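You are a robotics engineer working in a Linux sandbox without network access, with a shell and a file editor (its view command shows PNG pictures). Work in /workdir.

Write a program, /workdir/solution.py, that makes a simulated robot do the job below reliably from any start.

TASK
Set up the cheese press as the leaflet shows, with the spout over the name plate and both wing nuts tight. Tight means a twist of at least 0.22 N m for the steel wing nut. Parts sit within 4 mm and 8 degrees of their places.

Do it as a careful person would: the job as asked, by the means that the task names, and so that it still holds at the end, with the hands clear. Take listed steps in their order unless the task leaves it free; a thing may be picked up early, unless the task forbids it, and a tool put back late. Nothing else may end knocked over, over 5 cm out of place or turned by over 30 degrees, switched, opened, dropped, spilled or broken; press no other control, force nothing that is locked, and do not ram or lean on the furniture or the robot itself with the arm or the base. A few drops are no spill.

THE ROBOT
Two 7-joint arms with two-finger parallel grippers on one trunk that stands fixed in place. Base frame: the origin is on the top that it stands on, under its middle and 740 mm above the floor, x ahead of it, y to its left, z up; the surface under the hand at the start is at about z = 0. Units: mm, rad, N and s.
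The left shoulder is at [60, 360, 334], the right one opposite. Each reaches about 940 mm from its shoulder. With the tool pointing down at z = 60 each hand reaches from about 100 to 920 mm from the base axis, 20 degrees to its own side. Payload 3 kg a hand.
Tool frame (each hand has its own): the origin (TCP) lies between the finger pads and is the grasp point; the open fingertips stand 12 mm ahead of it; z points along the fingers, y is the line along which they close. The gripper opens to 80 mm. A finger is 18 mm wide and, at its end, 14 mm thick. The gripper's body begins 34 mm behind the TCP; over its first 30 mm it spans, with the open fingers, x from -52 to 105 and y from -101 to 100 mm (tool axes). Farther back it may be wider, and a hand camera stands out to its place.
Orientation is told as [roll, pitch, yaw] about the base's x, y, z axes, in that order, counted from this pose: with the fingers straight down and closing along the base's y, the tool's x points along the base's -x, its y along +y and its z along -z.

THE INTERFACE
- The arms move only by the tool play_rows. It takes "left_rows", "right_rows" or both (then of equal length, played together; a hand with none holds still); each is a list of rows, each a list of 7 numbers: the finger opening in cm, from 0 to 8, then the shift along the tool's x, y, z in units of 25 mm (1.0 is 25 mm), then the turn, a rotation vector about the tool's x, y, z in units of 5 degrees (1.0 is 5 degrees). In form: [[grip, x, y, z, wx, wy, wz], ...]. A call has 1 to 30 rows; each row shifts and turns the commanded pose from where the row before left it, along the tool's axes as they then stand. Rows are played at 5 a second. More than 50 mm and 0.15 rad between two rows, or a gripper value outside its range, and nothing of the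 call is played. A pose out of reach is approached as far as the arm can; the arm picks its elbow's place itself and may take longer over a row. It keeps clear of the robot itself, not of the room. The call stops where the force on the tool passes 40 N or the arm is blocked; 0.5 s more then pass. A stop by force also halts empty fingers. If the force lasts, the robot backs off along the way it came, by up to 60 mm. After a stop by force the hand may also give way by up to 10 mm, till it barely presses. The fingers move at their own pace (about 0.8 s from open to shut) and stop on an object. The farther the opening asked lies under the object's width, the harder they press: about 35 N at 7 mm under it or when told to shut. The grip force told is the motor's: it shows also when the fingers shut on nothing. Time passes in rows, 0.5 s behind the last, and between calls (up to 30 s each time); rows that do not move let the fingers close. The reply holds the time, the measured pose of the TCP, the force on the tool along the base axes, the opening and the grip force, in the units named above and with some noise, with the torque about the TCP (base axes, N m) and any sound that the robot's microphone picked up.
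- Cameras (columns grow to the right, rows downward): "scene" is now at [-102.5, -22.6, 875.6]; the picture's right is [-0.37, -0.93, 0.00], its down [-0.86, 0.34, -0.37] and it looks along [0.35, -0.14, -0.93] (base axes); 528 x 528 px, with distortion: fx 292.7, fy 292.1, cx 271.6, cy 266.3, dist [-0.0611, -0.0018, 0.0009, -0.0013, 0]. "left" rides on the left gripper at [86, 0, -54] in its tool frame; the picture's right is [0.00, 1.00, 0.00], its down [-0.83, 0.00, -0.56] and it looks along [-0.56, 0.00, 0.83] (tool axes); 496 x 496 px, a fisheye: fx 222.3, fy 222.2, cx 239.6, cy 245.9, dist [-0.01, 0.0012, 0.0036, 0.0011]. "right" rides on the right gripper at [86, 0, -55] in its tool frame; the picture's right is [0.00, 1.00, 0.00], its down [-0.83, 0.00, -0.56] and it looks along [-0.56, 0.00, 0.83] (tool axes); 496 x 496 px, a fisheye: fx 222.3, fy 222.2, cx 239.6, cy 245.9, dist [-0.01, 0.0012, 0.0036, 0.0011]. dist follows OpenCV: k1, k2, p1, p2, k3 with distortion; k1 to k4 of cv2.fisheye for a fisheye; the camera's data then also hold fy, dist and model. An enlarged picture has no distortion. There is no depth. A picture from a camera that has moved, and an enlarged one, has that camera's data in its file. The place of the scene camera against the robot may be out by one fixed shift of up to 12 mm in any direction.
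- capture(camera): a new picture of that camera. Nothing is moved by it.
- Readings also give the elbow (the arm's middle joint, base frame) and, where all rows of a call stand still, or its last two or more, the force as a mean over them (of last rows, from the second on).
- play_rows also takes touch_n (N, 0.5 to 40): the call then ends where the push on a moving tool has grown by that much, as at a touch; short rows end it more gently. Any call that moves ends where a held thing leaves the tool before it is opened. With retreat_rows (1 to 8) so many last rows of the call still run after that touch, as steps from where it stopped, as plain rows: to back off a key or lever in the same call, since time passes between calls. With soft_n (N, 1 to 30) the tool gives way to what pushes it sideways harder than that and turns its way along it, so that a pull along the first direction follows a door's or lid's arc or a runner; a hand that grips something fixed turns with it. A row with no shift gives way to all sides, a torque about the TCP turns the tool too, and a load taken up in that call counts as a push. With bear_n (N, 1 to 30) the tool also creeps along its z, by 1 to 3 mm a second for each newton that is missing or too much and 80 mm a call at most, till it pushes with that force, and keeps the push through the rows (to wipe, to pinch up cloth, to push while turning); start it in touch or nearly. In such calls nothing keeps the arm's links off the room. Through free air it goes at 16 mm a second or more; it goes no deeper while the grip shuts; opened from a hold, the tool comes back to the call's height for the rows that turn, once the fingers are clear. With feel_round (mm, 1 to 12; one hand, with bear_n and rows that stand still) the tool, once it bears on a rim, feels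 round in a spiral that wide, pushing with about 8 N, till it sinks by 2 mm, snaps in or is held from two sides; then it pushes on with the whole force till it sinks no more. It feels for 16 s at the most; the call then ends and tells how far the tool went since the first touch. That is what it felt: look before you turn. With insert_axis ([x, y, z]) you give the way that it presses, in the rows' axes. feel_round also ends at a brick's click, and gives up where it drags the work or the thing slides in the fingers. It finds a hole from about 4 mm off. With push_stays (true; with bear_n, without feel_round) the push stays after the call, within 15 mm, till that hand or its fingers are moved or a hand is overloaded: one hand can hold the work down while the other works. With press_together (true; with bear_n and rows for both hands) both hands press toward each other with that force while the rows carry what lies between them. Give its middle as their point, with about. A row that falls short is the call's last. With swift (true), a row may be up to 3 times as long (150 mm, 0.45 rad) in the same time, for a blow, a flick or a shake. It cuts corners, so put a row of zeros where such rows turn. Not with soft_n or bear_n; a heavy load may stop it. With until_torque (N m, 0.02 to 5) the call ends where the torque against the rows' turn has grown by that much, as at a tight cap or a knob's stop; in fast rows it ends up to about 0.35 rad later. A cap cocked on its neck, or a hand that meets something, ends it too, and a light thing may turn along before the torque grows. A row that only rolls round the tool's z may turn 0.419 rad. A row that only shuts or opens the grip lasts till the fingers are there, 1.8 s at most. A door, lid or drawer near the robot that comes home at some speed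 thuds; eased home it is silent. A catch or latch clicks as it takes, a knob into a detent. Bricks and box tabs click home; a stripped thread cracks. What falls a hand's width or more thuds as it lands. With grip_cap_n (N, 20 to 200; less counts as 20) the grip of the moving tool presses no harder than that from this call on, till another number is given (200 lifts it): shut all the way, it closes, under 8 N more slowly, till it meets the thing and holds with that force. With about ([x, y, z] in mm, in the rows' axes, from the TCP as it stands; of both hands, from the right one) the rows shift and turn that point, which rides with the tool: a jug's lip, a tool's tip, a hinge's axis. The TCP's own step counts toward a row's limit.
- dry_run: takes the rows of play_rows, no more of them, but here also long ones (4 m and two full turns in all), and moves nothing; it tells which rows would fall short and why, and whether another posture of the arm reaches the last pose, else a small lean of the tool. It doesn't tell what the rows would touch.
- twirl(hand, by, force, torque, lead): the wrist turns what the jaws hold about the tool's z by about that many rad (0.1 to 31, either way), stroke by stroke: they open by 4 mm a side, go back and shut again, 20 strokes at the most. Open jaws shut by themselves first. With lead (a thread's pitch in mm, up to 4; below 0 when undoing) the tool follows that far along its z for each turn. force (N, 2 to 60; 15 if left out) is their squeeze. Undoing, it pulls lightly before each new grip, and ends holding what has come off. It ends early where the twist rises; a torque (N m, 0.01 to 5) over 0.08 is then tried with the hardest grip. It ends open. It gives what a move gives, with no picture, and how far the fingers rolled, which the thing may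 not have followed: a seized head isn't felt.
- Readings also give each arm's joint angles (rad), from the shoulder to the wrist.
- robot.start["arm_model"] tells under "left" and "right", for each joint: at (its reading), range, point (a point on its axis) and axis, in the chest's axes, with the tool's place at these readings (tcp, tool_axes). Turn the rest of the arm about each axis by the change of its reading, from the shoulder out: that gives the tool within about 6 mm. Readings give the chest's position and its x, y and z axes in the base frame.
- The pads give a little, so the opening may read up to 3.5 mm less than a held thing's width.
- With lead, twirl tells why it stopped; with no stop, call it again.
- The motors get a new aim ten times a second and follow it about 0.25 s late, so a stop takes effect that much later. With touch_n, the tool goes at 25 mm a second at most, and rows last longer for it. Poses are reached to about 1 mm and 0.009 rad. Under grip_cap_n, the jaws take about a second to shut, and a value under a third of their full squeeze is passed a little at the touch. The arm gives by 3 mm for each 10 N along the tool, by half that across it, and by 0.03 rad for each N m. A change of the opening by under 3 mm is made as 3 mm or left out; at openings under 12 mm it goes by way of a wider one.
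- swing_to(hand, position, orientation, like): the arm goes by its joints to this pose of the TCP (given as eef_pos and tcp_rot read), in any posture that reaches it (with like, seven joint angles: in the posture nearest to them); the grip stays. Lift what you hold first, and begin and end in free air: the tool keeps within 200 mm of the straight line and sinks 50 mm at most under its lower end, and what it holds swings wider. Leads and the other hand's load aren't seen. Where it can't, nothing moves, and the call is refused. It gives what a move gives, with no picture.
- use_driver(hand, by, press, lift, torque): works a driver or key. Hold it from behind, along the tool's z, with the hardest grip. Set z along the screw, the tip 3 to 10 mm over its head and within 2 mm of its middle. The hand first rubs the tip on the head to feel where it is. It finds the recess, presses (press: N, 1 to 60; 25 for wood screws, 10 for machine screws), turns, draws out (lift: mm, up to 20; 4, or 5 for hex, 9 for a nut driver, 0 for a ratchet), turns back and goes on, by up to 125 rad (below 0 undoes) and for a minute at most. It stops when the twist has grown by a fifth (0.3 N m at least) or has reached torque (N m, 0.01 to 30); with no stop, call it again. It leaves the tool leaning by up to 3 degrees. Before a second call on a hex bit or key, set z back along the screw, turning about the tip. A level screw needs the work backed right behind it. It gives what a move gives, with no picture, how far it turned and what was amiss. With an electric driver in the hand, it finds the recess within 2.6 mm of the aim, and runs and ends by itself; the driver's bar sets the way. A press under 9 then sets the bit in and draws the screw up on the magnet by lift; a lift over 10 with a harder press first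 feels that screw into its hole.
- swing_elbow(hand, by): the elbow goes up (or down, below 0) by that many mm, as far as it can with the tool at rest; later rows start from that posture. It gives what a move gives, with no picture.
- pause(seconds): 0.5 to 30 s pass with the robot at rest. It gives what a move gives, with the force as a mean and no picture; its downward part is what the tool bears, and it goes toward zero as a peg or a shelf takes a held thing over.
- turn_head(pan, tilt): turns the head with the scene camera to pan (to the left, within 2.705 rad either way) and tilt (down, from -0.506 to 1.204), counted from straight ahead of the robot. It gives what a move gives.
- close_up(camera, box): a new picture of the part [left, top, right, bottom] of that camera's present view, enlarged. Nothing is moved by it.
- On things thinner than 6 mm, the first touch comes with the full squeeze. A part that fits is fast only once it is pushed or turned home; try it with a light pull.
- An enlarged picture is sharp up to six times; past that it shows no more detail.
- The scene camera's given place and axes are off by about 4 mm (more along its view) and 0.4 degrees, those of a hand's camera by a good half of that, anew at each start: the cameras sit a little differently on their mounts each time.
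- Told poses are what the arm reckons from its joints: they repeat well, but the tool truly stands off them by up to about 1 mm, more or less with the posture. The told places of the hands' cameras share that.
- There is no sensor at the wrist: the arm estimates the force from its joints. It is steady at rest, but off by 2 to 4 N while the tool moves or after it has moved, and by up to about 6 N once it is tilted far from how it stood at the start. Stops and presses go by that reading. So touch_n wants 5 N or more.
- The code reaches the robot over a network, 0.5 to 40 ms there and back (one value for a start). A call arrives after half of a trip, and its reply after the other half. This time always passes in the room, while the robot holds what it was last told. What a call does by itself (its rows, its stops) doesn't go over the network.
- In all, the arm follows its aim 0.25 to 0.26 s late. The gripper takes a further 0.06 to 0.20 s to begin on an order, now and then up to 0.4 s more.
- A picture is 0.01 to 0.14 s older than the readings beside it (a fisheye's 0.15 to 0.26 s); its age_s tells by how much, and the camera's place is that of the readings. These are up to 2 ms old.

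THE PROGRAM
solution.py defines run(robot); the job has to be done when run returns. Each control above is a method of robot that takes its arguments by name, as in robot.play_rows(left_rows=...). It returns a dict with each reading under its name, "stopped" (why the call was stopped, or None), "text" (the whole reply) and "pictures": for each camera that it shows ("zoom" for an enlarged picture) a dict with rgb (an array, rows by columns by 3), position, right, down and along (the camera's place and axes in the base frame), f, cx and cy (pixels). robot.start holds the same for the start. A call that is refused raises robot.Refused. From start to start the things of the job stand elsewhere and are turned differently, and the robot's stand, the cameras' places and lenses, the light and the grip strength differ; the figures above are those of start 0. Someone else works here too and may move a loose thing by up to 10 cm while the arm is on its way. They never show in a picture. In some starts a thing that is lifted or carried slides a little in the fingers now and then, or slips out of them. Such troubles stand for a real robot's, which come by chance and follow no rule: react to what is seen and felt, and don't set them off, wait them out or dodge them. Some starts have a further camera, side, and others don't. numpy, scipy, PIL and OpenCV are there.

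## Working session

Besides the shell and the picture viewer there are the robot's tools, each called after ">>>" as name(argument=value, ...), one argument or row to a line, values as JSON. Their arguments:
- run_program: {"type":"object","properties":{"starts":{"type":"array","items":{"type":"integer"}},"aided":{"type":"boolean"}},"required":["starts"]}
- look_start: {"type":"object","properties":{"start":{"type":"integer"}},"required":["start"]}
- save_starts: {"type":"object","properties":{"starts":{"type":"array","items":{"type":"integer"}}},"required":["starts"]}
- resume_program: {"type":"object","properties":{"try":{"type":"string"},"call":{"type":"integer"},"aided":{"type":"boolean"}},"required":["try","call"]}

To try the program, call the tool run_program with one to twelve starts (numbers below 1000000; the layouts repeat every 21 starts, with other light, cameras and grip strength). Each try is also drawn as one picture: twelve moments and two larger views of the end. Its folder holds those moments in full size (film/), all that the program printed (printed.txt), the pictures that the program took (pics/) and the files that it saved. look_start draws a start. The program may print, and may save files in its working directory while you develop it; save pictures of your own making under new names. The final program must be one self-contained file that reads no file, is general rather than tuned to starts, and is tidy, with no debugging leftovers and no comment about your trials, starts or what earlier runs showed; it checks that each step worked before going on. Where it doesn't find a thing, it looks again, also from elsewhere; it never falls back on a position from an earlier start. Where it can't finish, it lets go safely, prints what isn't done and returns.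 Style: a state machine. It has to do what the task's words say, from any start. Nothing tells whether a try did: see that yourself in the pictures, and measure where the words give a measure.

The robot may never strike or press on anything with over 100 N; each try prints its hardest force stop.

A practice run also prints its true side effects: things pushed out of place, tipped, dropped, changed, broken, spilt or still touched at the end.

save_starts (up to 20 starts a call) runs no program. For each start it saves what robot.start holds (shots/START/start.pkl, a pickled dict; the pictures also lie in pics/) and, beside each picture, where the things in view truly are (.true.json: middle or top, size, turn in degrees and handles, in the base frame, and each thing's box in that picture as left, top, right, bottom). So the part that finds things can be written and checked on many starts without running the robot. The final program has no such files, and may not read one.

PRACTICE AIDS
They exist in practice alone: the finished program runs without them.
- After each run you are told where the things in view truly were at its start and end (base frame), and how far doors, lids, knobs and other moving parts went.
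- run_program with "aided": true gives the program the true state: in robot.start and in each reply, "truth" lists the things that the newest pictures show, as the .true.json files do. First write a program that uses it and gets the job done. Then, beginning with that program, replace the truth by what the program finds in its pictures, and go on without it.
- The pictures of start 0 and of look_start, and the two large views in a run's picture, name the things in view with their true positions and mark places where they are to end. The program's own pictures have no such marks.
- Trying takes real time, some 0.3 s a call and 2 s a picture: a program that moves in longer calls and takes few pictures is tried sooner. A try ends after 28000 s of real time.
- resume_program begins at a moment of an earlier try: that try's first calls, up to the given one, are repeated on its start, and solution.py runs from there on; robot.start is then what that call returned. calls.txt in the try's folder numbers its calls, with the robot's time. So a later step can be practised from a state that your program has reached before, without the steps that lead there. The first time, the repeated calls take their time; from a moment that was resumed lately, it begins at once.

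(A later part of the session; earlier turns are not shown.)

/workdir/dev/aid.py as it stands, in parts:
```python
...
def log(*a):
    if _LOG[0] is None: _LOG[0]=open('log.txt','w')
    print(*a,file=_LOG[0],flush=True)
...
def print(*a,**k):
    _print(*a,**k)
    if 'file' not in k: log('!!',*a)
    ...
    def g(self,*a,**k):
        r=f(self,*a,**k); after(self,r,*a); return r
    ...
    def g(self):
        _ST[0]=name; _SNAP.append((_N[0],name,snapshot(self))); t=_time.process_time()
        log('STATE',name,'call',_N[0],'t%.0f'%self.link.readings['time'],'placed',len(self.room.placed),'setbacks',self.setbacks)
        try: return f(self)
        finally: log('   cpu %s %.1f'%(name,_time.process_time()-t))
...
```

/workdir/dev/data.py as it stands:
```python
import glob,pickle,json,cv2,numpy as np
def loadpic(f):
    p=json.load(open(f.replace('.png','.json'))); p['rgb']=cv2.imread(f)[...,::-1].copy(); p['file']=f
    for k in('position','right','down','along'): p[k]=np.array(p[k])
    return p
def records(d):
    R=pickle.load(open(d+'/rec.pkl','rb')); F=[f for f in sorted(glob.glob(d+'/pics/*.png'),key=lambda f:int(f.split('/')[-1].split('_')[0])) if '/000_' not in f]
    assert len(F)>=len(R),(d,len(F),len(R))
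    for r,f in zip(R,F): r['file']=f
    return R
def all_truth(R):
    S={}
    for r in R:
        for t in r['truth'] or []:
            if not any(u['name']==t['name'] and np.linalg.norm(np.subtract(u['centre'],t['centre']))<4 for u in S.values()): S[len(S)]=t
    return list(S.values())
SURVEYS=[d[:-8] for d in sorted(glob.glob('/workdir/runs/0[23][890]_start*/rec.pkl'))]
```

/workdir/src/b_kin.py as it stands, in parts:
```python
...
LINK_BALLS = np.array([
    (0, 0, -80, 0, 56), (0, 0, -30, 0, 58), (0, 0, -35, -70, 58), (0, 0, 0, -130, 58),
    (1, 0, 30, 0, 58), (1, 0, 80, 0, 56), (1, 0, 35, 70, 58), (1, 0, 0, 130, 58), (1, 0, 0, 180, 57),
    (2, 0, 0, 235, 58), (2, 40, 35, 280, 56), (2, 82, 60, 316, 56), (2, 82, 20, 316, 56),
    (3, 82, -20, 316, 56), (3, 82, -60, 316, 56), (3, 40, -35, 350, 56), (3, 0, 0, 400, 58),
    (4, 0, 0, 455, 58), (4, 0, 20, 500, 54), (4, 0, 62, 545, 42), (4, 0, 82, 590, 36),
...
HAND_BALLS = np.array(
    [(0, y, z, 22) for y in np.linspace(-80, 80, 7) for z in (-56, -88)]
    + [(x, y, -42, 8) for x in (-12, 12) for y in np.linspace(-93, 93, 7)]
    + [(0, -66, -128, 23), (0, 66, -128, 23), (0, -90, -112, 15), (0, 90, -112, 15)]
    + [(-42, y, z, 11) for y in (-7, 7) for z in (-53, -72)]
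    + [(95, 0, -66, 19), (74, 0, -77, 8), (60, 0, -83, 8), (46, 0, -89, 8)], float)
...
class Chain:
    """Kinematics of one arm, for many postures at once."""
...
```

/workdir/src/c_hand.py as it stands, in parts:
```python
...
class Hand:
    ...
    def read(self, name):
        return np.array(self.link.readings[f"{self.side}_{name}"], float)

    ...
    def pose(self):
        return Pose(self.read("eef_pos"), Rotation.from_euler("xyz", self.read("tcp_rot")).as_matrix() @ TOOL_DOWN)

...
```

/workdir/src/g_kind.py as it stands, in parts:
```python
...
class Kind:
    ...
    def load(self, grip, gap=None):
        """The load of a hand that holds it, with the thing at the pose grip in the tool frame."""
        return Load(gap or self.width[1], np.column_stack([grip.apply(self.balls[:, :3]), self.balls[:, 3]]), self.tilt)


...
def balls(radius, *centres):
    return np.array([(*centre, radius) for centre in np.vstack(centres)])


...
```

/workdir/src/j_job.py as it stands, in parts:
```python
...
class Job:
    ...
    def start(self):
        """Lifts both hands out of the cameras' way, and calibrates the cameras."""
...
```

```bash
cd /workdir && cat src/b_kin.py; grep -n "force" runs/036_start65/log.txt | head -5 | cut -c1-400; grep -n "WALL_GAP" src/*.py
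```

```text
# ---------------------------------------------------------------------------------------------
# The arms: kinematics and shape (the right arm at zero readings; the left is its mirror image)
# ---------------------------------------------------------------------------------------------
SHOULDER = np.array([60.0, -360.0, 334.0])
JOINT_POINTS = np.array([[0, 0, 0], [0, 0, 0], [0, 0, 316], [82.5, 0, 316], [0, 0, 700], [0, 0, 700],
                         [-88, 0, 807]])
JOINT_AXES = np.array([[0, 0, 1], [0, 1, 0]] * 3 + [[0, 0, 1]], float)
TCP_AT_ZERO = np.array([-88.0, 0.0, 907.0])
# Balls that fill the links: joint, centre, radius.
LINK_BALLS = np.array([
    (0, 0, -80, 0, 56), (0, 0, -30, 0, 58), (0, 0, -35, -70, 58), (0, 0, 0, -130, 58),
    (1, 0, 30, 0, 58), (1, 0, 80, 0, 56), (1, 0, 35, 70, 58), (1, 0, 0, 130, 58), (1, 0, 0, 180, 57),
    (2, 0, 0, 235, 58), (2, 40, 35, 280, 56), (2, 82, 60, 316, 56), (2, 82, 20, 316, 56),
    (3, 82, -20, 316, 56), (3, 82, -60, 316, 56), (3, 40, -35, 350, 56), (3, 0, 0, 400, 58),
    (4, 0, 0, 455, 58), (4, 0, 20, 500, 54), (4, 0, 62, 545, 42), (4, 0, 82, 590, 36),
    (4, 0, 88, 635, 38), (4, 0, 82, 700, 50), (4, 0, 35, 700, 50),
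    (5, 0, -5, 700, 50), (5, -45, 0, 700, 44), (5, -88, 0, 662, 48), (5, -88, 0, 700, 47),
    (5, -88, 0, 738, 46), (6, -88, 0, 772, 47)], float)
# Balls that fill the gripper, in its tool frame: body, its edges, plugs, rear box and camera.
HAND_BALLS = np.array(
    [(0, y, z, 22) for y in np.linspace(-80, 80, 7) for z in (-56, -88)]
    + [(x, y, -42, 8) for x in (-12, 12) for y in np.linspace(-93, 93, 7)]
    + [(0, -66, -128, 23), (0, 66, -128, 23), (0, -90, -112, 15), (0, 90, -112, 15)]
    + [(-42, y, z, 11) for y in (-7, 7) for z in (-53, -72)]
    + [(95, 0, -66, 19), (74, 0, -77, 8), (60, 0, -83, 8), (46, 0, -89, 8)], float)
WHOLE_HAND = np.array([(0, -55, -75, 62), (0, 55, -75, 62), (80, 0, -70, 35), (0, 0, -15, 55)], float)
# One finger: x, distance out from its pad, z, radius.
FINGER_BALLS = np.array([(-3, 7, 5, 7), (3, 7, 5, 7), (0, 8, -6, 9), (0, 13, -16, 11), (0, 16, -27, 12)], float)


class Chain:
    """Kinematics of one arm, for many postures at once."""

    def __init__(self, side, limits):
        self.mirror = np.array([1.0, 1.0 if side == "right" else -1.0, 1.0])
        self.shoulder = SHOULDER * self.mirror
        self.points = JOINT_POINTS * self.mirror + self.shoulder
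        self.axes = JOINT_AXES * self.mirror * self.mirror[1]
        self.tcp = TCP_AT_ZERO * self.mirror + self.shoulder
        self.low, self.high = np.array(limits, float).T

    def links(self, q):
        rot, shift = np.tile(np.eye(3), (len(q), 1, 1)), np.zeros((len(q), 3))
        rots, shifts = [], []
        for joint, (point, axis) in enumerate(zip(self.points, self.axes)):
            skew = np.cross(np.eye(3), axis)
            angle = q[:, joint, None, None]
            step = np.eye(3) + np.sin(angle) * skew + (1 - np.cos(angle)) * (skew @ skew)
            shift = shift + np.einsum("nij,nj->ni", rot, point - step @ point)
            rot = rot @ step
            rots.append(rot)
            shifts.append(shift)
        return np.stack(rots, 1), np.stack(shifts, 1)

    def tool(self, q):
        rots, shifts = self.links(q)
        return rots[:, 6] @ self.tcp + shifts[:, 6], rots[:, 6]

    def pose(self, q):
        p, rot = self.tool(q[None])
        return Pose(p[0], rot[0])

    def balls(self, q, carried):
        """Centres of the link balls, followed by those of the balls carried in the tool frame."""
        rots, shifts = self.links(q)
        link = LINK_BALLS[:, 0].astype(int)
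        centres = LINK_BALLS[:, 1:4] * self.mirror + self.shoulder
        arm = np.einsum("nkij,kj->nki", rots[:, link], centres) + shifts[:, link]
        tool = (carried[:, :3] + self.tcp) @ rots[:, 6].transpose(0, 2, 1) + shifts[:, 6, None]
        return np.concatenate([arm, tool], 1)

    def solve(self, q, p, rot, steps):
        """Least-motion steps from the postures q toward the poses; tells which have arrived."""
        for step in range(steps + 1):
            rots, shifts = self.links(q)
            tip = rots[:, 6] @ self.tcp + shifts[:, 6]
            off = Rotation.from_matrix(rot @ rots[:, 6].transpose(0, 2, 1)).as_rotvec()
            error = np.hstack([(p - tip) / 300, off])
            if step == steps:
                return q, np.linalg.norm(error, axis=1) < 2e-3
            axes = np.einsum("nkij,kj->nki", rots, self.axes)
            levers = tip[:, None] - np.einsum("nkij,kj->nki", rots, self.points) - shifts
            jac = np.concatenate([np.cross(axes, levers) / 300, axes], 2)
            weights = np.linalg.solve(jac.transpose(0, 2, 1) @ jac + 1e-3 * np.eye(6), error[..., None])
            change = (jac @ weights)[..., 0]
            change /= np.maximum(1, np.abs(change).max(1, keepdims=True) / 0.5)
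            q = np.clip(q + change, self.low, self.high)

    def guesses(self, p, rot):
        """Postures from which to solve for each pose, and the pose that each is meant for.

        The elbow is up or swung to either side; close to the shoulder the forearm is also rolled.
        """
        wrist = (p - 207 * rot[:, :, 2] - self.shoulder) * self.mirror
        radius = np.hypot(wrist[:, 0], wrist[:, 1])
        plain = [(swing, np.nan) for swing in (0, -0.4, 0.4, -0.8, 0.8, -1.25, 1.25, -1.7, 1.7)]
        rolled = [(swing, roll) for swing in (0, -0.5, 0.5) for roll in (-2.5, -1.8, -1.0, 1.0, 1.8, 2.5)]
        index, swing, roll = np.array([(k, *seed) for k in range(len(p))
                                       for seed in (plain + rolled if radius[k] < 400 else plain)]).T
        index, free = index.astype(int), np.isnan(roll)
        q = np.zeros((len(index), 7))
        q[:, 0] = np.arctan2(wrist[index, 1], wrist[index, 0]) + swing
        q[:, 0] -= np.where(free, 0, np.arctan2(88 * np.sin(roll), radius[index] - 88 * np.cos(roll)))
        q[:, 1] = np.where(free, (radius[index] - 480) / 330, 0.1)
        q[:, 2] = -swing
        q[:, 3] = np.where(free, np.clip(2.35 - 1.3 * q[:, 1], 0.8, 2.9), 2.9)
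        q = np.clip(q, self.low, self.high)
        mirror = np.diag(self.mirror)
        rest = mirror @ self.links(q)[0][:, 3].transpose(0, 2, 1) @ rot[index] @ mirror
        q[:, 4] = np.where(free, np.arctan2(rest[:, 1, 2], rest[:, 0, 2]), roll)
        q[:, 4] -= np.where(free & (np.abs(q[:, 4]) > 2.0) & (rest[:, 2, 2] > 0.75), np.pi * np.sign(q[:, 4]), 0)
        rest = Rotation.from_rotvec(-q[:, 4, None] * UP).as_matrix() @ rest
        q[:, 5] = np.arctan2(rest[:, 0, 2], rest[:, 2, 2])
        middle = (self.low[6] + self.high[6]) / 2
        q[:, 6] = middle + wrap(np.arctan2(rest[:, 1, 0], rest[:, 1, 1]) - middle)
        return np.clip(q, self.low, self.high), index

    def follow(self, q, p, rot, count):
        """The postures that straight rows from q to the poses pass through, and which get there."""
        start, start_rot = self.tool(q)
        spin = Rotation.from_matrix(start_rot.transpose(0, 2, 1) @ rot).as_rotvec()
        path, reached = [q], np.ones(len(q), bool)
        for part in np.arange(1, count + 1) / count:
            aim = start_rot @ Rotation.from_rotvec(spin * part).as_matrix()
            q, there = self.solve(q, start + (p - start) * part, aim, 3)
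            path.append(q)
            reached &= there
        return np.stack(path, 1), reached

    def slack(self, q):
        """How far each posture is from a joint's end or from the stretched arm."""
        return np.minimum(np.minimum(q - self.low, self.high - q).min(-1), q[..., 3] - 0.62)


def prism(x, y, z0, z1, radius, half=(0.0, 0.0), yaw=0.0, taper=0.0):
    """An upright solid whose plan is a rectangle grown by the radius; with taper, its -y side slopes back."""
    return (x, y, yaw, half[0], half[1], radius, z0, z1, taper)


def prism_distance(points, prisms):
    """Distance from each point to the nearest of the prisms."""
    nearest = np.full(points.shape[:-1], 1e3, np.float32)
    x, y, z = np.moveaxis(points.astype(np.float32), -1, 0)
    for cx, cy, yaw, hx, hy, radius, z0, z1, taper in np.array(prisms, np.float32).reshape(-1, 9):
        span = hx + hy + radius + 110
        close = (z < z1 + 110) & (np.abs(x - cx) < span) & (np.abs(y - cy) < span)
        dx, dy, dz = x[close] - cx, y[close] - cy, np.maximum(z0 - z[close], z[close] - z1)
        u = np.abs(dx * np.cos(yaw) + dy * np.sin(yaw)) - hx
        v = dy * np.cos(yaw) - dx * np.sin(yaw)
        v = np.maximum(v - hy, (taper * z[close] - hy - v) / np.hypot(1, taper))
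        side = np.hypot(np.maximum(u, 0), np.maximum(v, 0)) + np.minimum(np.maximum(u, v), 0) - radius
        distance = np.hypot(np.maximum(side, 0), np.maximum(dz, 0)) + np.minimum(np.maximum(side, dz), 0)
        nearest[close] = np.minimum(nearest[close], distance)
    return nearest


def prism_round(points, z0, z1, margin):
    """The upright box or cylinder that holds the points more closely."""
    plan = points[:, :2].astype(np.float32)
    centre, radius = cv2.minEnclosingCircle(plan)
    middle, size, angle = cv2.minAreaRect(plan)
    if np.pi * radius ** 2 < size[0] * size[1]:
        return prism(*centre, z0, z1, radius + margin)
    return prism(*middle, z0, z1, margin, np.array(size) / 2, np.radians(angle))


103:  #71 play_ r t70.1 p[338.3, -150.7, 55.5] r[0.0, 0.0, 0.185] F[-0.4, -0.6, -0.3] T[0.03, -0.01, -0.02] g3.1/38 {'touch_n': 6.0} ["stopped in row 3 (right hand): the force on the tool changed by as much as was asked; the commanded pose now lies on the row's lin"]  
105:  #73 play_ r t72.0 p[338.7, -149.9, 55.4] r[0.0, 0.0, 0.185] F[0.9, -1.3, -0.4] T[0.18, 0.18, -0.15] g3.1/38 {'touch_n': 6.0} ["stopped in row 2 (right hand): the force on the tool changed by as much as was asked; the commanded pose now lies on the row's lin"]  
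168:  #116 play_ r t115.1 p[341.9, -49.5, 106.8] r[-0.007, -0.003, -0.431] F[-0.3, 0.1, -1.5] T[0.16, -0.05, 0.1] g3.4/37 {'touch_n': 6.0} ["stopped in row 3 (right hand): the force on the tool changed by as much as was asked; the commanded pose now lies on the row's lin"]  
170:  #118 play_ r t116.8 p[342.3, -49.7, 106.7] r[-0.007, -0.003, -0.431] F[-0.4, -1.0, -1.3] T[0.29, -0.11, 0.0] g3.4/37 {'touch_n': 6.0} ["stopped in row 2 (right hand): the force on the tool changed by as much as was asked; the commanded pose now lies on the row's lin"]  
237:  #165 play_ r t159.4 p[323.2, -91.2, 115.2] r[0.0, -0.04, 0.552] F[-1.1, -0.1, 1.6] T[-0.1, 0.02, 0.05] g23.0/38 {'touch_n': 6.0} ["stopped in row 4 (right hand): the force on the tool changed by as much as was asked; the commanded pose now lies on the row's lin"]  
src/h_find.py:4:TABLE_X, TABLE_LENGTH, WALL_GAP = (-80.0, 775.0), 1395.0, 70.0
src/i_room.py:96:        rest = UNSURVEYED if self.table is None else prism(0, self.table + WALL_GAP + 1000, 0, 2000, 0, (2000, 1000))
```

```bash
cd /workdir && grep -n "!!" runs/036_start65/log.txt | head -12 | cut -c1-250; n=$(grep -n "!!" runs/036_start65/log.txt | sed -n 2p | cut -d: -f1); sed -n "$((n-22)),$((n+8))p" runs/036_start65/log.txt | cut -c1-420; cat src/h_find.py | head -90
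```

```text
416:!! carry: the right arm was hindered: stopped (right hand): the held thing left the tool; the commanded pose is now the measured one
704:!! carry: the right arm was hindered: stopped (right hand): the held thing left the tool; the commanded pose is now the measured one
815:!! seat: the left arm was hindered: stopped in row 7 (left hand): the held thing left the tool; the commanded pose is now the measured one
822:!! carry: the wing nut has slipped out
858:!! survey: the left arm was hindered: stopped (left hand): the force on the tool passed its limit at 67 N (the readings are from after the stop); the commanded pose is now the measured one
892:!! survey: the left arm was hindered: stopped (left hand): the force on the tool passed its limit at 77 N (the readings are from after the stop); the commanded pose is now the measured one
926:!! survey: the left arm was hindered: stopped (left hand): the force on the tool passed its limit at 169 N (the readings are from after the stop); the commanded pose is now the measured one
960:!! survey: the left arm was hindered: stopped (left hand): the force on the tool passed its limit at 65 N (the readings are from after the stop); the commanded pose is now the measured one
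994:!! survey: the left arm was hindered: stopped (left hand): the force on the tool passed its limit at 74 N (the readings are from after the stop); the commanded pose is now the measured one
1028:!! survey: the left arm was hindered: stopped (left hand): the force on the tool passed its limit at 66 N (the readings are from after the stop); the commanded pose is now the measured one
1062:!! survey: the left arm was hindered: stopped (left hand): the force on the tool passed its limit at 66 N (the readings are from after the stop); the commanded pose is now the measured one
1065:!! Not done: the wing nut is not in place; the wing nuts are not known to be tight
  #479 play_ r t473.5 p[219.9, -533.6, 40.8] r[0.002, 0.571, -1.707] F[-1.9, -0.3, 1.7] T[0.25, -0.26, -0.06] g55.7/0 {'touch_n': 8}   
  #481 pic 165 {'camera': 'right'}
  #482 pic 166 {'camera': 'right', 'box': [188, 258, 282, 352]}
   locate m0.89 n98 moved [ 0.5 -0.1  0. ] -0.1deg
=refit wing nut True m0.89 n98 at [ 220.9 -528.1    8.4] err [ 0.9 -1.1 -0.6] yaw 172/-8.0 tilt 90/90
   cpu approach 0.5
STATE grasp call 482 t475 placed 8 setbacks 0
  #483 play_ r t475.4 p[219.9, -533.5, 40.9] r[0.0, 0.571, -1.707] F[-2.1, -0.2, 1.8] T[0.22, -0.26, -0.09] g55.7/0    
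  #484 play_ r t476.1 p[220.9, -533.7, 42.4] r[0.0, 0.571, -1.707] F[-2.2, -0.4, 0.3] T[0.23, -0.25, -0.17] g55.7/0    
  #485 play_ r t476.8 p[219.5, -534.4, 40.8] r[0.002, 0.571, -1.707] F[-1.6, 0.3, 1.0] T[0.16, -0.18, -0.09] g55.7/0    
  #486 play_ r t478.7 p[220.7, -534.2, 15.6] r[0.002, 0.571, -1.707] F[-1.2, -0.4, 1.8] T[-0.11, -0.16, 0.04] g55.7/0 {'touch_n': 6.0}   
  #487 play_ r t480.3 p[220.5, -534.1, 15.5] r[0.002, 0.571, -1.707] F[-1.2, -0.3, 1.7] T[-0.08, -0.16, 0.04] g41.0/38    
  #489 pic 167 {'camera': 'right'}
  #490 pic 168 {'camera': 'right', 'box': [178, 263, 291, 375]}
  #491 play_ r t483.5 p[219.7, -533.8, 105.3] r[0.0, 0.569, -1.709] F[-1.3, 0.1, -1.6] T[0.23, -0.2, -0.13] g41.0/38    
   cpu grasp 0.1
STATE carry call 491 t484 placed 8 setbacks 0
  #493 pic 169 {'camera': 'right'}
  #494 pic 170 {'camera': 'right', 'box': [172, 255, 297, 380]}
=grip wing nut [0.84, 0.83, 0.84, 0.81, 0.52, 0.17, 0.8, 0.84, 0.81] [11.1  0.  15.5] at [ 220.6 -527.7   98.1] err [ 0.6 -1.7  0.1] yaw 172/-7.0 tilt 90/90
  #495 swing r t489.4 p[412.2, -336.9, 254.2] r[-0.002, 0.089, 1.6] F[-2.3, -1.0, 1.0] T[0.2, -0.05, 0.02] g1.2/0  ['heard: thud', 'stopped (right hand): the held thing left the tool; the commanded pose is now the measured one'] qerr 0.54 [-0.04 -0.5   0.15  2.79 -0.02  0.86 -1.5 ]
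   cpu carry 1.6
!! carry: the right arm was hindered: stopped (right hand): the held thing left the tool; the commanded pose is now the measured one
STATE recover call 495 t489 placed 8 setbacks 1
  #497 play_ r t493.2 p[412.1, -337.4, 253.9] r[-0.002, 0.091, 1.597] F[-2.2, -1.2, 1.0] T[0.23, -0.04, 0.04] g55.7/0    
  #498 play_ r t495.1 p[411.2, -337.0, 333.6] r[-0.002, 0.091, 1.597] F[-1.4, -0.5, -2.1] T[0.13, -0.14, -0.14] g55.7/0    
   cpu recover 0.0
STATE survey call 498 t495 placed 8 setbacks 1
  #499 swing r t498.2 p[410.6, -360.5, 621.2] r[0.002, 0.349, 0.0] F[1.1, -0.8, 2.0] T[0.18, 0.17, -0.26] g55.7/0   qerr 0.02 [-0.02 -0.28  0.01  1.57  0.    2.2  -0.  ]
  #500 swing l t498.9 p[410.4, 360.1, 622.2] r[-0.002, 0.346, -0.005] F[0.0, 0.3, -2.2] T[0.08, -0.05, 0.09] g55.7/0   qerr 0.05 [-0.05 -0.28  0.04  1.57  0.01  2.2  -0.02]
  #502 pic 171 {'camera': 'left'}
# ---------------------------------------------------------------------------------------------
# Finding the things on the table
# ---------------------------------------------------------------------------------------------
TABLE_X, TABLE_LENGTH, WALL_GAP = (-80.0, 775.0), 1395.0, 70.0
CELL = 3
ROBOT_SHAPE = drum(62, 0, 140, 99) + drum(40, 0, 450, 99) + together(
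    (box((-95, 85), (-100, 100), (0, 40), 99) + drum(78, 0, 140, 99).at(flat(50, 0))
     + drum(68, 0, 450, 99).at(flat(60, 0))).at(flat(0, y)) for y in (-360, 360))


def likeness(tone, colour):
    mean, spread = np.array(colour, np.float32)
    return np.exp(-0.5 * (((tone - mean) / spread) ** 2).sum(-1))


def paint(image, pixels, value):
    cv2.fillConvexPoly(image, cv2.convexHull(np.clip(pixels, -9999, 9999).round().astype(np.int32)), value)


def disc(radius):
    return cv2.getStructuringElement(cv2.MORPH_ELLIPSE, (2 * int(radius) + 1,) * 2)


def on_table(points, table, margin):
    """Which points lie on the table, whose left edge is at y = table."""
    x, y = points[..., 0], points[..., 1]
    return (x > TABLE_X[0] + margin) & (x < TABLE_X[1] - margin) & (y > table - TABLE_LENGTH + margin) & (y < table - margin)


class Chart:
    """A plan view with its tones against the table's, and the part of it that is not yet accounted for."""

    def __init__(self, view):
        self.view = view
        tone = cv2.resize(view.tone, None, fx=1 / CELL, fy=1 / CELL, interpolation=cv2.INTER_AREA)
        cells = np.stack(np.meshgrid(np.arange(tone.shape[1]), np.arange(tone.shape[0])), -1)
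        self.ground = view.place(cells * CELL + (CELL - 1) / 2, 0)
        x, y = self.ground[..., 0], self.ground[..., 1]
        table = np.median(tone[(x > 130) & (x < 520) & (np.abs(y) < 450)], axis=0)
        for _ in range(2):
            bare = (likeness(tone - table, BARE) ** 2 + 1e-3)[..., None] * np.ones(3, np.float32)
            table = cv2.GaussianBlur(tone * bare, (0, 0), 45 / CELL) / cv2.GaussianBlur(bare, (0, 0), 45 / CELL)
            table = np.median(table[(x > 130) & (x < 520) & (np.abs(y) < 450)], axis=0) * 0.2 + table * 0.8
        self.plain, self.tone = tone, tone - table
        self.open = np.ones(x.shape, np.uint8)
        self.account_for(view.cover + ROBOT_SHAPE)

    def cells(self, points):
        return (self.view.project(points)[0] - (CELL - 1) / 2) / CELL

    def silhouette(self, shape):
        inside = np.zeros_like(self.open)
        for hull in shape.hulls:
            paint(inside, self.cells(hull), 1)
        return inside

    def account_for(self, shape, margin=0):
        self.open &= 1 - cv2.dilate(self.silhouette(shape), disc(margin / CELL))

    def left_edge(self):
        """The y of the table's edge along the wall."""
        x, y = self.ground[0, :, 0], self.ground[3:-3, 0, 1]
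        rows = np.median(self.plain[:, (x > 130) & (x < 700), 1:], axis=1)
        step = np.linalg.norm(rows[6:] - rows[:-6], axis=1) + np.linalg.norm(rows[4:-2] - rows[2:-4], axis=1)
        return y[(step * (y > 420)).argmax()]

    def clutter(self, table, width):
        """Solids round the unknown things of that width or more, which are then accounted for."""
        strange = (likeness(self.tone, ANY_BARE) < 0.25) & (self.ground[..., 0] > 140) & on_table(self.ground, table, 6)
        strange = cv2.morphologyEx(strange * self.open, cv2.MORPH_OPEN, disc(1))
        strange = cv2.morphologyEx(cv2.morphologyEx(strange, cv2.MORPH_CLOSE, disc(3)), cv2.MORPH_OPEN, disc(2))
        count, labels = cv2.connectedComponents(strange)
        solids = []
        for patch in (labels == label for label in range(1, count)):
            inner = 2 * CELL * cv2.distanceTransform(patch.astype(np.uint8), cv2.DIST_L2, 3).max()
            if inner >= width:
                points = self.ground[patch]
                paint(self.open, self.cells(np.vstack([points + shift for shift in circle(10, 0, 8)])), 0)
                if points[:, 1].mean() * self.view.camera.p[1] > 0:
                    solids.append(prism_round(points, 0, min(175, 3.5 * inner), 12))
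        return solids

    def guesses(self, kind, rest, table, keep):
        """Poses at which the kind's colour fills its outline and ends there."""
        like = likeness(self.tone, kind.colour) * self.open
        hulls = [rest.pose.apply(hull) for hull in kind.shape.hulls[:1 if kind is BASE else None]]
        if kind is LEAFLET:
            hulls = box((-210, 210), (-96.5, -72), (0, 24), 99).hulls
        height = np.vstack(hulls)[:, 2].max() * 0.75
        scale = self.view.camera.p[2] / (self.view.camera.p[2] - height) / CELL
```

```bash
cd /workdir && sed -n 850,862p runs/036_start65/log.txt | cut -c1-330; ls runs/036_start65/pics | wc -l; ls runs/036_start65/pics | tail -8; cat dev/rv.py | head -60; cat mont.py
```

```text
=found pusher 0.64 at [322.  -89.3 122. ] err [-1.   1.7  0. ] yaw -30/162.0 tilt 0/0
=found beam 0.92 at [322.  -89.1 159. ] err [-1.   1.9  0. ] yaw -0/180.0 tilt 0/0
=found spring 0.90 at [409.3 -89.2 186. ] err [-1.7  1.8  0. ] yaw 30/-14.0 tilt 0/0
=found spring 0.87 at [232.6 -90.7 186. ] err [-2.4  0.3  0. ] yaw -120/-31.0 tilt 0/0
=found wing nut 0.82 at [411.5 -88.8 220.5] err [ 0.5  2.2 -0.5] yaw -93/-93.0 tilt 0/0
=clutter 569.0 [[564.0, 500.0, 2.0, 48.0, 57.0, 12.0, 0.0, 175.0, 0.0], [705.0, 330.0, 2.0, 124.0, 63.0, 12.0, 0.0, 175.0, 0.0], [648.0, -768.0, 1.0, 49.0, 83.0, 12.0, 0.0, 175.0, 0.0]]
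  #592 swing l t581.5 p[368.3, 524.1, 619.8] r[0.026, 0.349, 0.485] F[2.1, -1.2, -0.1] T[0.1, 0.18, 0.09] g56.4/0  ['stopped (left hand): the force on the tool passed its limit at 67 N (the readings are from after the stop); the commanded pose is '] qerr 0.04 [-0.52 -0.28  0.04  1.58 -0.02  2.2  -0.02]
   cpu survey 8.7
!! survey: the left arm was hindered: stopped (left hand): the force on the tool passed its limit at 67 N (the readings are from after the stop); the commanded pose is now the measured one
STATE recover call 592 t582 placed 8 setbacks 4
   cpu recover 0.0
STATE survey call 593 t584 placed 8 setbacks 4
  #594 swing l t585.7 p[409.8, 359.8, 621.7] r[0.005, 0.349, 0.002] F[0.9, 2.1, 0.7] T[-0.14, 0.09, 0.16] g56.4/0   qerr 0.01 [-0.01 -0.28  0.01  1.57 -0.    2.2   0.  ]
610
758_zoom.json
758_zoom.png
759_zoom.json
759_zoom.png
760_zoom.json
760_zoom.png
763_scene.json
763_scene.png
# recorded views of whole runs
import sys,glob,os,pickle; sys.path[:0]=['/workdir','/workdir/dev']; os.chdir('/workdir')
for _f in sorted(glob.glob('/workdir/src/*.py'))+['dev/aid.py']: exec(compile(open(_f).read(),_f,'exec'))
log=lambda *a:None
from data import loadpic,records
def view_of(r):
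    h=r['cam']; R=r['readings']; pose=Pose(np.array(R[h+'_eef_pos']),Rotation.from_euler('xyz',R[h+'_tcp_rot']).as_matrix()@TOOL_DOWN)
    sh=np.array(r['snap']['shift'][h=='right']); p=loadpic(r['file'])
    v=View.of(p,pose.R@sh,gripper_shape(R[h+'_finger_gap']).at(pose)); v.rgb=p['rgb']; v.tool=pose; return v
def held_of(r):
    g=_up(r['snap']['poses']['grip'])
    return NOTHING if g is None else BYNAME[r['snap']['plan']['thing'][0]].shape.at(view_of(r).tool@g)
def true_of(r,name):
    T=[t for t in r['truth'] or [] if KINDS.get(t['name']) is BYNAME[name]]; return T
def draw(v,shapes,cover=NOTHING,scale=2,crop=None):
    im=cv2.resize(v.rgb[...,::-1].copy(),None,fx=scale,fy=scale,interpolation=cv2.INTER_CUBIC)
    for s,c in zip(shapes,((0,0,255),(255,0,0),(0,255,0))):
        for p in v.project(v.outline(s,cover)[0])[0]: cv2.circle(im,tuple(((p+.5)*scale-.5).round().astype(int).tolist()),1,c,-1)
    return im if crop is None else im[crop[1]*scale:crop[3]*scale,crop[0]*scale:crop[2]*scale]
import sys, cv2, numpy as np
def montage(files, out, cols, size=None):
    ims=[]
    for f in files:
        im=cv2.imread(f) if isinstance(f,str) else f
        if size: im=cv2.resize(im,(size,size),interpolation=cv2.INTER_AREA)
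        if isinstance(f,str):
            cv2.putText(im,'/'.join(f.split('/')[-3:]).replace('/pics','').replace('.png',''),(3,14),cv2.FONT_HERSHEY_SIMPLEX,0.45,(0,255,255),1)
        ims.append(im)
    h=max(i.shape[0] for i in ims); w=max(i.shape[1] for i in ims)
    rows=(len(ims)+cols-1)//cols
    M=np.zeros((rows*h,cols*w,3),np.uint8)
    for i,im in enumerate(ims):
        M[(i//cols)*h:(i//cols)*h+im.shape[0],(i%cols)*w:(i%cols)*w+im.shape[1]]=im
    cv2.imwrite(out,M)
if __name__=='__main__':
    montage(sys.argv[4:],sys.argv[1],int(sys.argv[2]),int(sys.argv[3]) or None)
```

```bash
cd /workdir && grep -n "pic .*'left'}" runs/036_start65/log.txt | tail -4 | cut -c1-100; ls runs/036_start65/pics | grep left | tail -4; cat > /tmp/a.py <<'E'
import sys; sys.path[:0]=['/workdir/dev']
from rv import *
import json
st=pickle.load(open('/workdir/shots/0/start.pkl','rb')) if os.path.exists('/workdir/shots/0/start.pkl') else None
ch=Chain('left',st['arm_model']['left']['range'])
q=np.array([[-0.52,-0.28,0.04,1.58,-0.02,2.2,-0.02],[-0.45,-0.28,0,1.57,0,2.2,0]])
c=ch.balls(q,HAND_BALLS); r=np.r_[LINK_BALLS[:,4],HAND_BALLS[:,3]]
for k in range(2):
    y=c[k,:,1]+r; i=y.argmax(); print(ch.pose(q[k]).p, y.max(), c[k,i], i-len(LINK_BALLS))
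E
python3 /tmp/a.py
```

```text
931:  #636 pic 246 {'camera': 'left'}
965:  #656 pic 260 {'camera': 'left'}
999:  #676 pic 274 {'camera': 'left'}
1033:  #696 pic 288 {'camera': 'left'}
724_left.json
724_left.png
744_left.json
744_left.png
[369.39 523.09 617.99] 633.9593720706163 [365.01 618.96 724.92] 31
[375.25 512.28 621.57] 624.9532375605014 [370.53 609.95 726.84] 31
```

```bash
cd /workdir && grep -n "passed its limit" runs/036_start71/log.txt | grep "#" | cut -c1-330; grep "=clutter" runs/036_start71/log.txt | cut -c1-20 | sort | uniq -c; for r in runs/03[56]_start*; do echo $r $(grep -m1 "=clutter" $r/log.txt | cut -c9-16); done; python3 mont.py /tmp/m.png 2 640 runs/036_start65/pics/744_left.png runs/036_start65/pics/000_left.png
```

```text
1426:  #914 swing l t913.4 p[370.3, 522.1, 621.2] r[-0.007, 0.348, 0.48] F[-1.6, -0.5, -0.9] T[0.23, -0.19, 0.0] g55.8/0  ['stopped (left hand): the force on the tool passed its limit at 132 N (the readings are from after the stop); the commanded pose is'] qerr 0.09 [-0.46 -0.28 -0.02  1.57  0.    2.2   0.01]
1459:  #933 swing l t929.1 p[369.5, 522.6, 621.4] r[0.0, 0.349, 0.482] F[0.8, -2.5, -1.1] T[0.57, 0.06, -0.03] g55.8/0  ['stopped (left hand): the force on the tool passed its limit at 79 N (the readings are from after the stop); the commanded pose is '] qerr 0.09 [-0.46 -0.28 -0.01  1.57 -0.    2.2   0.  ]
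1492:  #952 swing l t943.8 p[369.9, 522.4, 621.2] r[0.004, 0.349, 0.483] F[-1.4, -0.3, -3.4] T[0.12, 0.08, -0.04] g55.8/0  ['stopped (left hand): the force on the tool passed its limit at 183 N (the readings are from after the stop); the commanded pose is'] qerr 0.09 [-0.46 -0.28 -0.02  1.57 -0.01  2.2   0.01]
1525:  #971 swing l t958.3 p[369.4, 522.2, 621.6] r[-0.002, 0.351, 0.473] F[-1.4, -2.1, -0.9] T[0.24, -0.16, 0.05] g55.8/0  ['stopped (left hand): the force on the tool passed its limit at 213 N (the readings are from after the stop); the commanded pose is'] qerr 0.09 [-0.46 -0.28 -0.01  1.57 -0.    2.2  -0.01]
1558:  #990 swing l t973.2 p[370.2, 522.4, 621.7] r[-0.002, 0.351, 0.478] F[-1.3, -1.8, -1.1] T[0.21, -0.28, -0.14] g55.8/0  ['stopped (left hand): the force on the tool passed its limit at 73 N (the readings are from after the stop); the commanded pose is '] qerr 0.09 [-0.46 -0.28 -0.02  1.57 -0.    2.2   0.  ]
1592:  #1010 swing l t989.1 p[369.8, 522.2, 621.3] r[-0.001, 0.349, 0.484] F[-0.1, -2.4, -3.2] T[0.28, -0.04, -0.01] g55.8/0  ['stopped (left hand): the force on the tool passed its limit at 78 N (the readings are from after the stop); the commanded pose is '] qerr 0.09 [-0.46 -0.28 -0.02  1.57  0.    2.2   0.01]
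     16 =clutter 568.0 [[562
      1 =clutter 568.0 [[563
runs/035_start1 766.0 [
runs/035_start10 571.0 [
runs/035_start11 667.0 [
runs/035_start12
runs/035_start13 565.999
runs/035_start2 563.0 [
runs/035_start3 868.0 [
runs/035_start4 469.0 [
runs/035_start5 963.0 [
runs/035_start6
runs/035_start8 565.0 [
runs/035_start9 469.000
runs/036_start65 569.0 [
runs/036_start69 967.0 [
runs/036_start70 768.0 [
runs/036_start71 568.0 [
runs/036_start74 663.0 [
runs/036_start75 966.0 [
runs/036_start77 865.0 [
runs/036_start78 966.0 [
runs/036_start79 869.0 [
runs/036_start80 849.0 [
runs/036_start81 468.999
runs/036_start82 669.0 [
```

View /tmp/m.png

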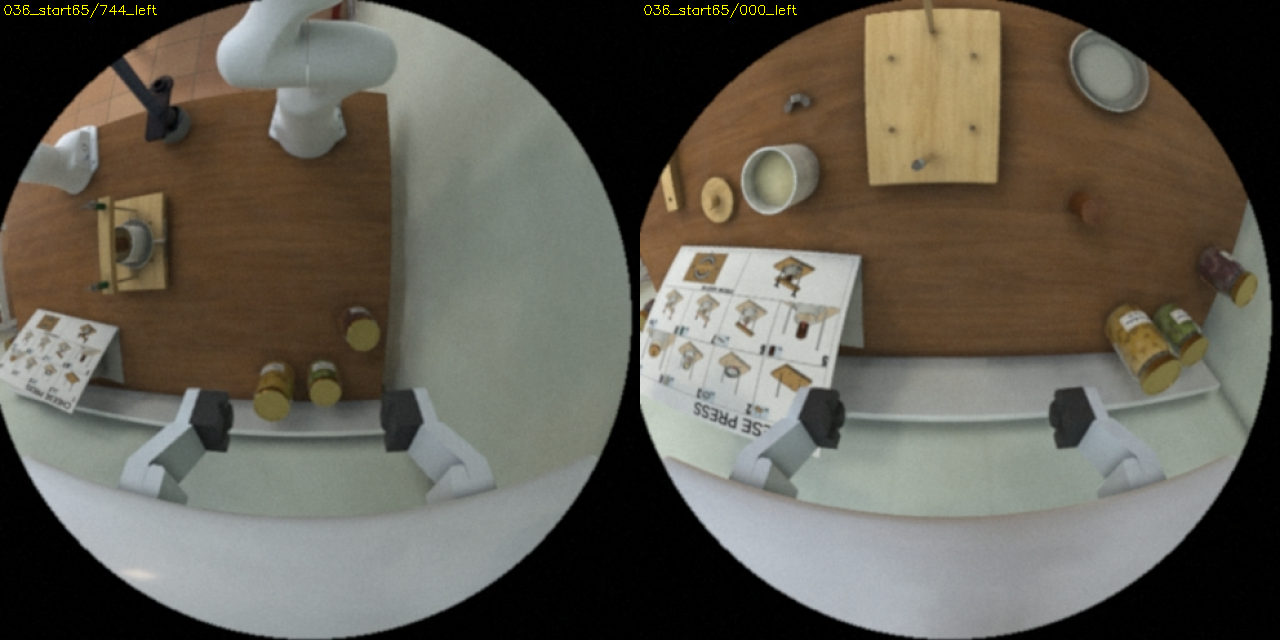

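```bash
cd /workdir && cat > dev/slips.py <<'E'
import sys,glob,re
for run in sorted(glob.glob('runs/%s_start*'%sys.argv[1]) if len(sys.argv)<3 else sum((glob.glob('runs/%s_start*'%a) for a in sys.argv[1:]),[])):
    try: L=open(run+'/log.txt').read().splitlines()
    except: continue
    out=[]; state=''; kind=''; gap=None; ev=[]
    for i,l in enumerate(L):
        if l.startswith('STATE'): 
            prev=state; state=l.split()[1]
            if state=='carry' and prev=='grasp': ev.append([kind,gap,'ok'])
        if l.startswith('=refit'): kind=' '.join(l.split()[1:3]).replace(' True','').replace(' False','')
        m=re.search(r' g([\d.]+)/(\d+)',l)
        if m and state=='grasp' and int(m.group(2))>10: gap=float(m.group(1))
        if l.startswith('!!') and ('left the tool' in l or 'slipped' in l) and not (ev and ev[-1][2]!='ok' and state=='carry' and 'slipped' in l):
            if state=='grasp': ev.append([kind,gap,'LOST@grasp'])
            elif ev: ev[-1][2]='LOST@'+state
    print(run[5:],' '.join('%s%.0f%s'%(k[:2] if k[:1]!='w' else 'N',g or 0,'' if r=='ok' else '*'+r[5:8]) for k,g,r in ev))
E
python3 dev/slips.py 035 036; cat src/g_kind.py
```

```text
035_start1 dr3 cu4 fo23 pu42*gra pu41 be34 sp17 sp17 N41 N41
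035_start10 dr3 cu4 fo23 pu41 be34 sp17 sp17 N41 N41
035_start11 dr3 cu3 fo23 pu42 be34 sp17 sp18 N41
035_start12 
035_start13 dr3 cu4 fo23 pu41 be34 sp17 sp16 N41 N15
035_start2 dr3 cu4 fo23 pu42*gra pu42 be34 sp18 sp17 N41
035_start3 dr3 cu4 fo23 pu42 be34 sp17 sp18 N15 N40 N15 N40
035_start4 dr3*car dr5 cu3 fo23 pu0*gra pu42 be34 sp17 sp17 N41 N41 N40*sea N40
035_start5 dr3 dr5 dr3 cu3 fo23 pu42 be34 sp17 sp17 N41*gra N41 N41
035_start6 
035_start8 dr3 cu4 fo23 pu42 be34 sp17 sp17 N40
035_start9 dr3 cu4*car cu5 fo23 pu42 be34 sp17 sp18 N41 N41
036_start65 dr3 cu3 fo23 pu41 be34 sp18*car sp18 sp18 N41 N41*car N40*sea
036_start69 dr5 cu3 fo23 pu41 be34 sp18 sp17 N41 N41
036_start70 dr3 cu4 fo0*gra fo23 pu42 be34 sp18 sp18 N41 N41
036_start71 dr3 cu4 fo23*car fo23 pu42 be34 sp18 sp18 N41*car N16 N40*car N41 N40*car N40 N41*car
036_start74 dr4 cu3 fo23 pu41 be34 sp17 sp18 N41 N16
036_start75 dr3 cu0*gra cu3 fo23 pu42 be34 sp16 sp0*gra sp16 N41 N41 N41
036_start77 dr4 cu3 fo23 pu42 be34 sp17 sp17 N41 N41
036_start78 dr3 dr5 cu4 fo23 pu42 be34 sp17 sp0*gra
036_start79 dr5 cu3 fo23 pu41 be34 be34 sp18 sp17 N41 N41
036_start80 dr3 dr3 dr3 dr3 dr5 dr3 dr3 cu4 fo23 pu42 be34 sp17 sp0*gra sp17 N41 N41
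036_start81 dr3 cu4 fo23 pu42 be34 sp17 sp17 N41 N41
036_start82 dr3 cu3 fo23 pu42 be34 be34 sp18 sp18 N41 N41 N14 N40*sea
# ---------------------------------------------------------------------------------------------
# The things of the job
# ---------------------------------------------------------------------------------------------
# Colours as tones against the table's, with their spread.
WOOD = ((0.58, -0.15, -0.09), (0.25, 0.06, 0.10))
METAL = ((0.40, -0.30, -0.46), (0.45, 0.08, 0.10))
WHITE = ((0.75, -0.29, -0.40), (0.45, 0.09, 0.16))
GREEN = ((0.00, -0.80, -0.36), (0.80, 0.25, 0.25))
REDWOOD = ((-0.14, 0.07, 0.00), (0.14, 0.04, 0.08))
BARE = ((0.00, 0.00, 0.00), (0.30, 0.07, 0.11))
ANY_BARE = ((-0.05, 0.00, 0.00), (0.25, 0.06, 0.08))

ON_SIDE = Pose(NONE, turn((1, 0, 0), np.pi / 2))
HALF_TURN = flat(0, 0, 0, np.pi)


@dataclass
class Rest:
    """A way to lie on the table. The period is the turn after which it looks the same; 0 if it always does."""
    pose: Pose
    period: float


@dataclass(eq=False)
class Grasp:
    """The tool's pose in the thing's frame, and how much less liked it is than the best."""
    pose: Pose
    cost: float
    seats: bool = True


@dataclass(eq=False)
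class Kind:
    """Spins are the poses under which it stays the same; width is the gap of the jaws on it."""
    name: str
    shape: Shape
    colour: tuple
    rests: list
    spins: list = None
    grasps: list = None
    opening: float = 0.0
    width: tuple = None
    balls: np.ndarray = None
    tilt: float = 1.5

    @property
    def middle(self):
        return (self.shape.corners.min(0) + self.shape.corners.max(0)) / 2

    @property
    def is_round(self):
        return not self.rests[0].period

    @property
    def size(self):
        return float(np.linalg.norm(self.shape.corners - self.middle, axis=1).max())

    def load(self, grip, gap=None):
        """The load of a hand that holds it, with the thing at the pose grip in the tool frame."""
        return Load(gap or self.width[1], np.column_stack([grip.apply(self.balls[:, :3]), self.balls[:, 3]]), self.tilt)


def resting(shape, rot, period):
    corners = shape.corners @ rot.T
    return Rest(Pose(-at_height((corners.min(0) + corners.max(0)) / 2, corners[:, 2].min()), rot), period)


def twice(shape):
    return shape + shape.at(HALF_TURN)


def yaws(count):
    return [flat(0, 0, 0, 2 * np.pi * k / count) for k in range(count)]


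def balls(radius, *centres):
    return np.array([(*centre, radius) for centre in np.vstack(centres)])


def pinches(point, yaw, leans, by_tips=0, cost=0.0):
    """Grasps round the point. A low thing is taken by the tips' lower corner, as it lies (1) or as it stands (-1)."""
    grasps = []
    for lean in leans:
        rot, slant = tool_down(yaw, lean), np.sin(2 * lean)
        on_pad = np.array([4 * slant * by_tips, 0, 5 + 2 * abs(slant)]) if by_tips else NONE
        grasps.append(Grasp(Pose(point - rot @ on_pad, rot), cost + min(abs(lean), 0.8) * (3.0 if lean > 0 else 4.0)))
    return grasps


def spare(grasps, rest=ORIGIN):
    """Grasps, given for the thing in that rest, that only serve to bring it out of a cramped place."""
    return [Grasp(rest.inverse() @ grasp.pose, grasp.cost + 1, False) for grasp in grasps]


def leaflet_shape():
    to_card = Pose(NONE, np.array([[0, 0, 1], [1, 0, 0], [0, 1, 0]], float))
    return slab([(-96.5, 0), (96.5, 0), (66, 265)], -209, 209, 12).at(to_card)


ROD = drum(ROD_R, BOARD_TOP, ROD_TOP, 8, 1).at(flat(ROD_X, 0))
BOARD = box((-BOARD_HALF[0], BOARD_HALF[0]), (-BOARD_HALF[1], BOARD_HALF[1]), (0, BOARD_TOP), 6, 2.2)
WING_OUTLINE = [(7.3, 11.5), (8.3, 3), (15.2, 4.7), (20.8, 12.5), (20.8, 20.4), (15.7, 22.9), (11.4, 20.4)]
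TRAY_SHAPE = (drum(TRAY_R, 0, TRAY_TOP, 5, 0.6, TRAY_R - 3.3, TRAY_FLOOR) + marks(ring(50, 9.5, 6))
              + drum(4.7, TRAY_R, SPOUT_END, 2).at(ON_SIDE.shifted(UP * 10.5)))
HOOP_SHAPE = drum(HOOP_R, 0, HOOP_TOP, 5, 0, HOOP_R - HOOP_WALL, CURD_TOP)
FOLLOWER_SHAPE = drum(DISC_R, 0, DISC_TOP, 4, 0.5) + drum(KNOB_R, DISC_TOP, KNOB_TOP, 3, 3)
PUSHER_SHAPE = drum(PUSHER_R, 0, PUSHER_TOP, 2.5, 1) + marks(ring(KNOB_R + 1, 0, 2, -1, -1))
BEAM_SHAPE = (box((-BEAM_HALF[0], BEAM_HALF[0]), (-BEAM_HALF[1], BEAM_HALF[1]), (0, BEAM_TOP), 4)
              + twice(marks(ring(BEAM_HOLE_R, BEAM_TOP, 1.5, -1), ring(BEAM_HOLE_R, 0, 1.5, -1, -1)).at(flat(ROD_X, 0))))
SPRING_SHAPE = drum(SPRING_R, 0, SPRING_TOP, 1.5, 0, SPRING_BORE_R, -5) + marks(ring(SPRING_BORE_R, 0, 1.5, -1, -1))
NUT_SHAPE = drum(BOSS_R, 0, BOSS_TOP, 2, 1) + twice(slab(WING_OUTLINE, -1, 1, 2.1).at(ON_SIDE))
ROD_END = drum(ROD_R - 0.1, ROD_TOP - 17, ROD_TOP, 1.2, 1)
ROD_END.edges = ROD_END.edges[ROD_END.edges[:, 8] >= 0]
LEANS = (0.0, 0.3, -0.3, 0.55, -0.55, 0.8, -0.8, 1.0, -1.0, 1.25, -1.25, 1.57, -1.57)

LEAFLET = Kind("leaflet", leaflet_shape(), WHITE, [Rest(ORIGIN, 2 * np.pi)])
BASE = Kind("base", BOARD + twice(ROD), WOOD, [Rest(ORIGIN, np.pi)])
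TRAY = Kind("drip tray", TRAY_SHAPE, METAL, [Rest(ORIGIN, 2 * np.pi)], [ORIGIN],
            [grasp for angle in np.radians(np.arange(-60, 241, 15)) for side in (np.pi / 2, -np.pi / 2)
             for grasp in pinches(yawed(angle) @ (TRAY_R - 1, 0, 22), angle + side, LEANS[:5])],
            16, (1.5, 7), balls(18, circle(50, 10, 8), [(0, -80, 10)]), 0.35)
HOOP = Kind("curd hoop", HOOP_SHAPE, WHITE, [Rest(ORIGIN, 0), resting(HOOP_SHAPE, ON_SIDE.R, 2 * np.pi)], yaws(24),
            [grasp for yaw in (0, np.pi) for grasp in pinches((0, HOOP_R - 1.5, 70), yaw, LEANS[:9])],
            16, (1.5, 7), balls(19, circle(29, 15, 6), circle(29, 55, 6)), 0.35)
FOLLOWER = Kind("follower", FOLLOWER_SHAPE, WOOD, [Rest(ORIGIN, 0)], yaws(24),
                pinches((0, 0, 30), 0, LEANS[:5]) + spare(pinches((0, 0, 30), 0, LEANS[5:8])), 45, (20, 26), balls(14, circle(30, 10, 6)), 0.9)
PUSHER = Kind("pusher", PUSHER_SHAPE, REDWOOD, [Rest(ORIGIN, 0), resting(PUSHER_SHAPE, ON_SIDE.R, 2 * np.pi)],
              yaws(24), pinches((0, 0, 41), 0, LEANS), 66, (37, 44), balls(25, [(0, 0, 18)]), 0.9)
BEAM = Kind("beam", BEAM_SHAPE, WOOD, [Rest(ORIGIN, np.pi), resting(BEAM_SHAPE, ON_SIDE.R, np.pi)], yaws(2),
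            [grasp for x in (0, -45, 45) for grasp in pinches((x, 0, 17), 0, LEANS[:5], cost=abs(x) / 18)]
            + spare(grasp for x in (-80, -40, 0, 40, 80) for grasp in pinches((x, 0, 17), 0, LEANS[:7], cost=abs(x) / 30)),
            58, (31, 37), balls(19, [(x, 0, 11) for x in range(-96, 97, 24)]), 0.6)
SPRING = Kind("spring", SPRING_SHAPE, GREEN, [Rest(ORIGIN, 0), resting(SPRING_SHAPE, ON_SIDE.R, np.pi)],
              [spin @ end for spin in yaws(24) for end in (ORIGIN, Pose(UP * SPRING_TOP, TOOL_DOWN))],
              pinches((0, 0, 23), 0, LEANS, 1), 34, (14, 20), balls(11, [(0, 0, 9)]))
NUT = Kind("wing nut", NUT_SHAPE, METAL,
           [resting(NUT_SHAPE, turn((0, 1, 0), roll) @ ON_SIDE.R, 2 * np.pi) for roll in (0, 0.37, -0.37)]
           + [Rest(ORIGIN, np.pi)], yaws(2),
           [grasp for skew in (0, 0.37, -0.37) for grasp in pinches((0, 0, WING_GRIP), np.pi / 2 + skew, LEANS, 1,
                                                                    8 * abs(skew))]
           + spare((grasp for yaw in np.radians([0, -18, 18, 90, 76, 104])
                    for grasp in pinches((0, -WING_GRIP if np.sin(yaw) > 0.5 else -9, 0), yaw, LEANS[:7], -1, 1)), ON_SIDE),
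           56, (11, 44), balls(10, [(0, 0, 7)]))


@dataclass(eq=False)
class Thing:
    kind: Kind
    pose: Pose
    match: float = 1.0
    on_press: bool = False

    @property
    def shape(self):
        return self.kind.shape.at(self.pose)

    @property
    def middle(self):
        return self.pose.apply(self.kind.middle)

    @property
    def solids(self):
        return [prism_round(hull, hull[:, 2].min(), hull[:, 2].max(), 2) for hull in self.shape.hulls]
```

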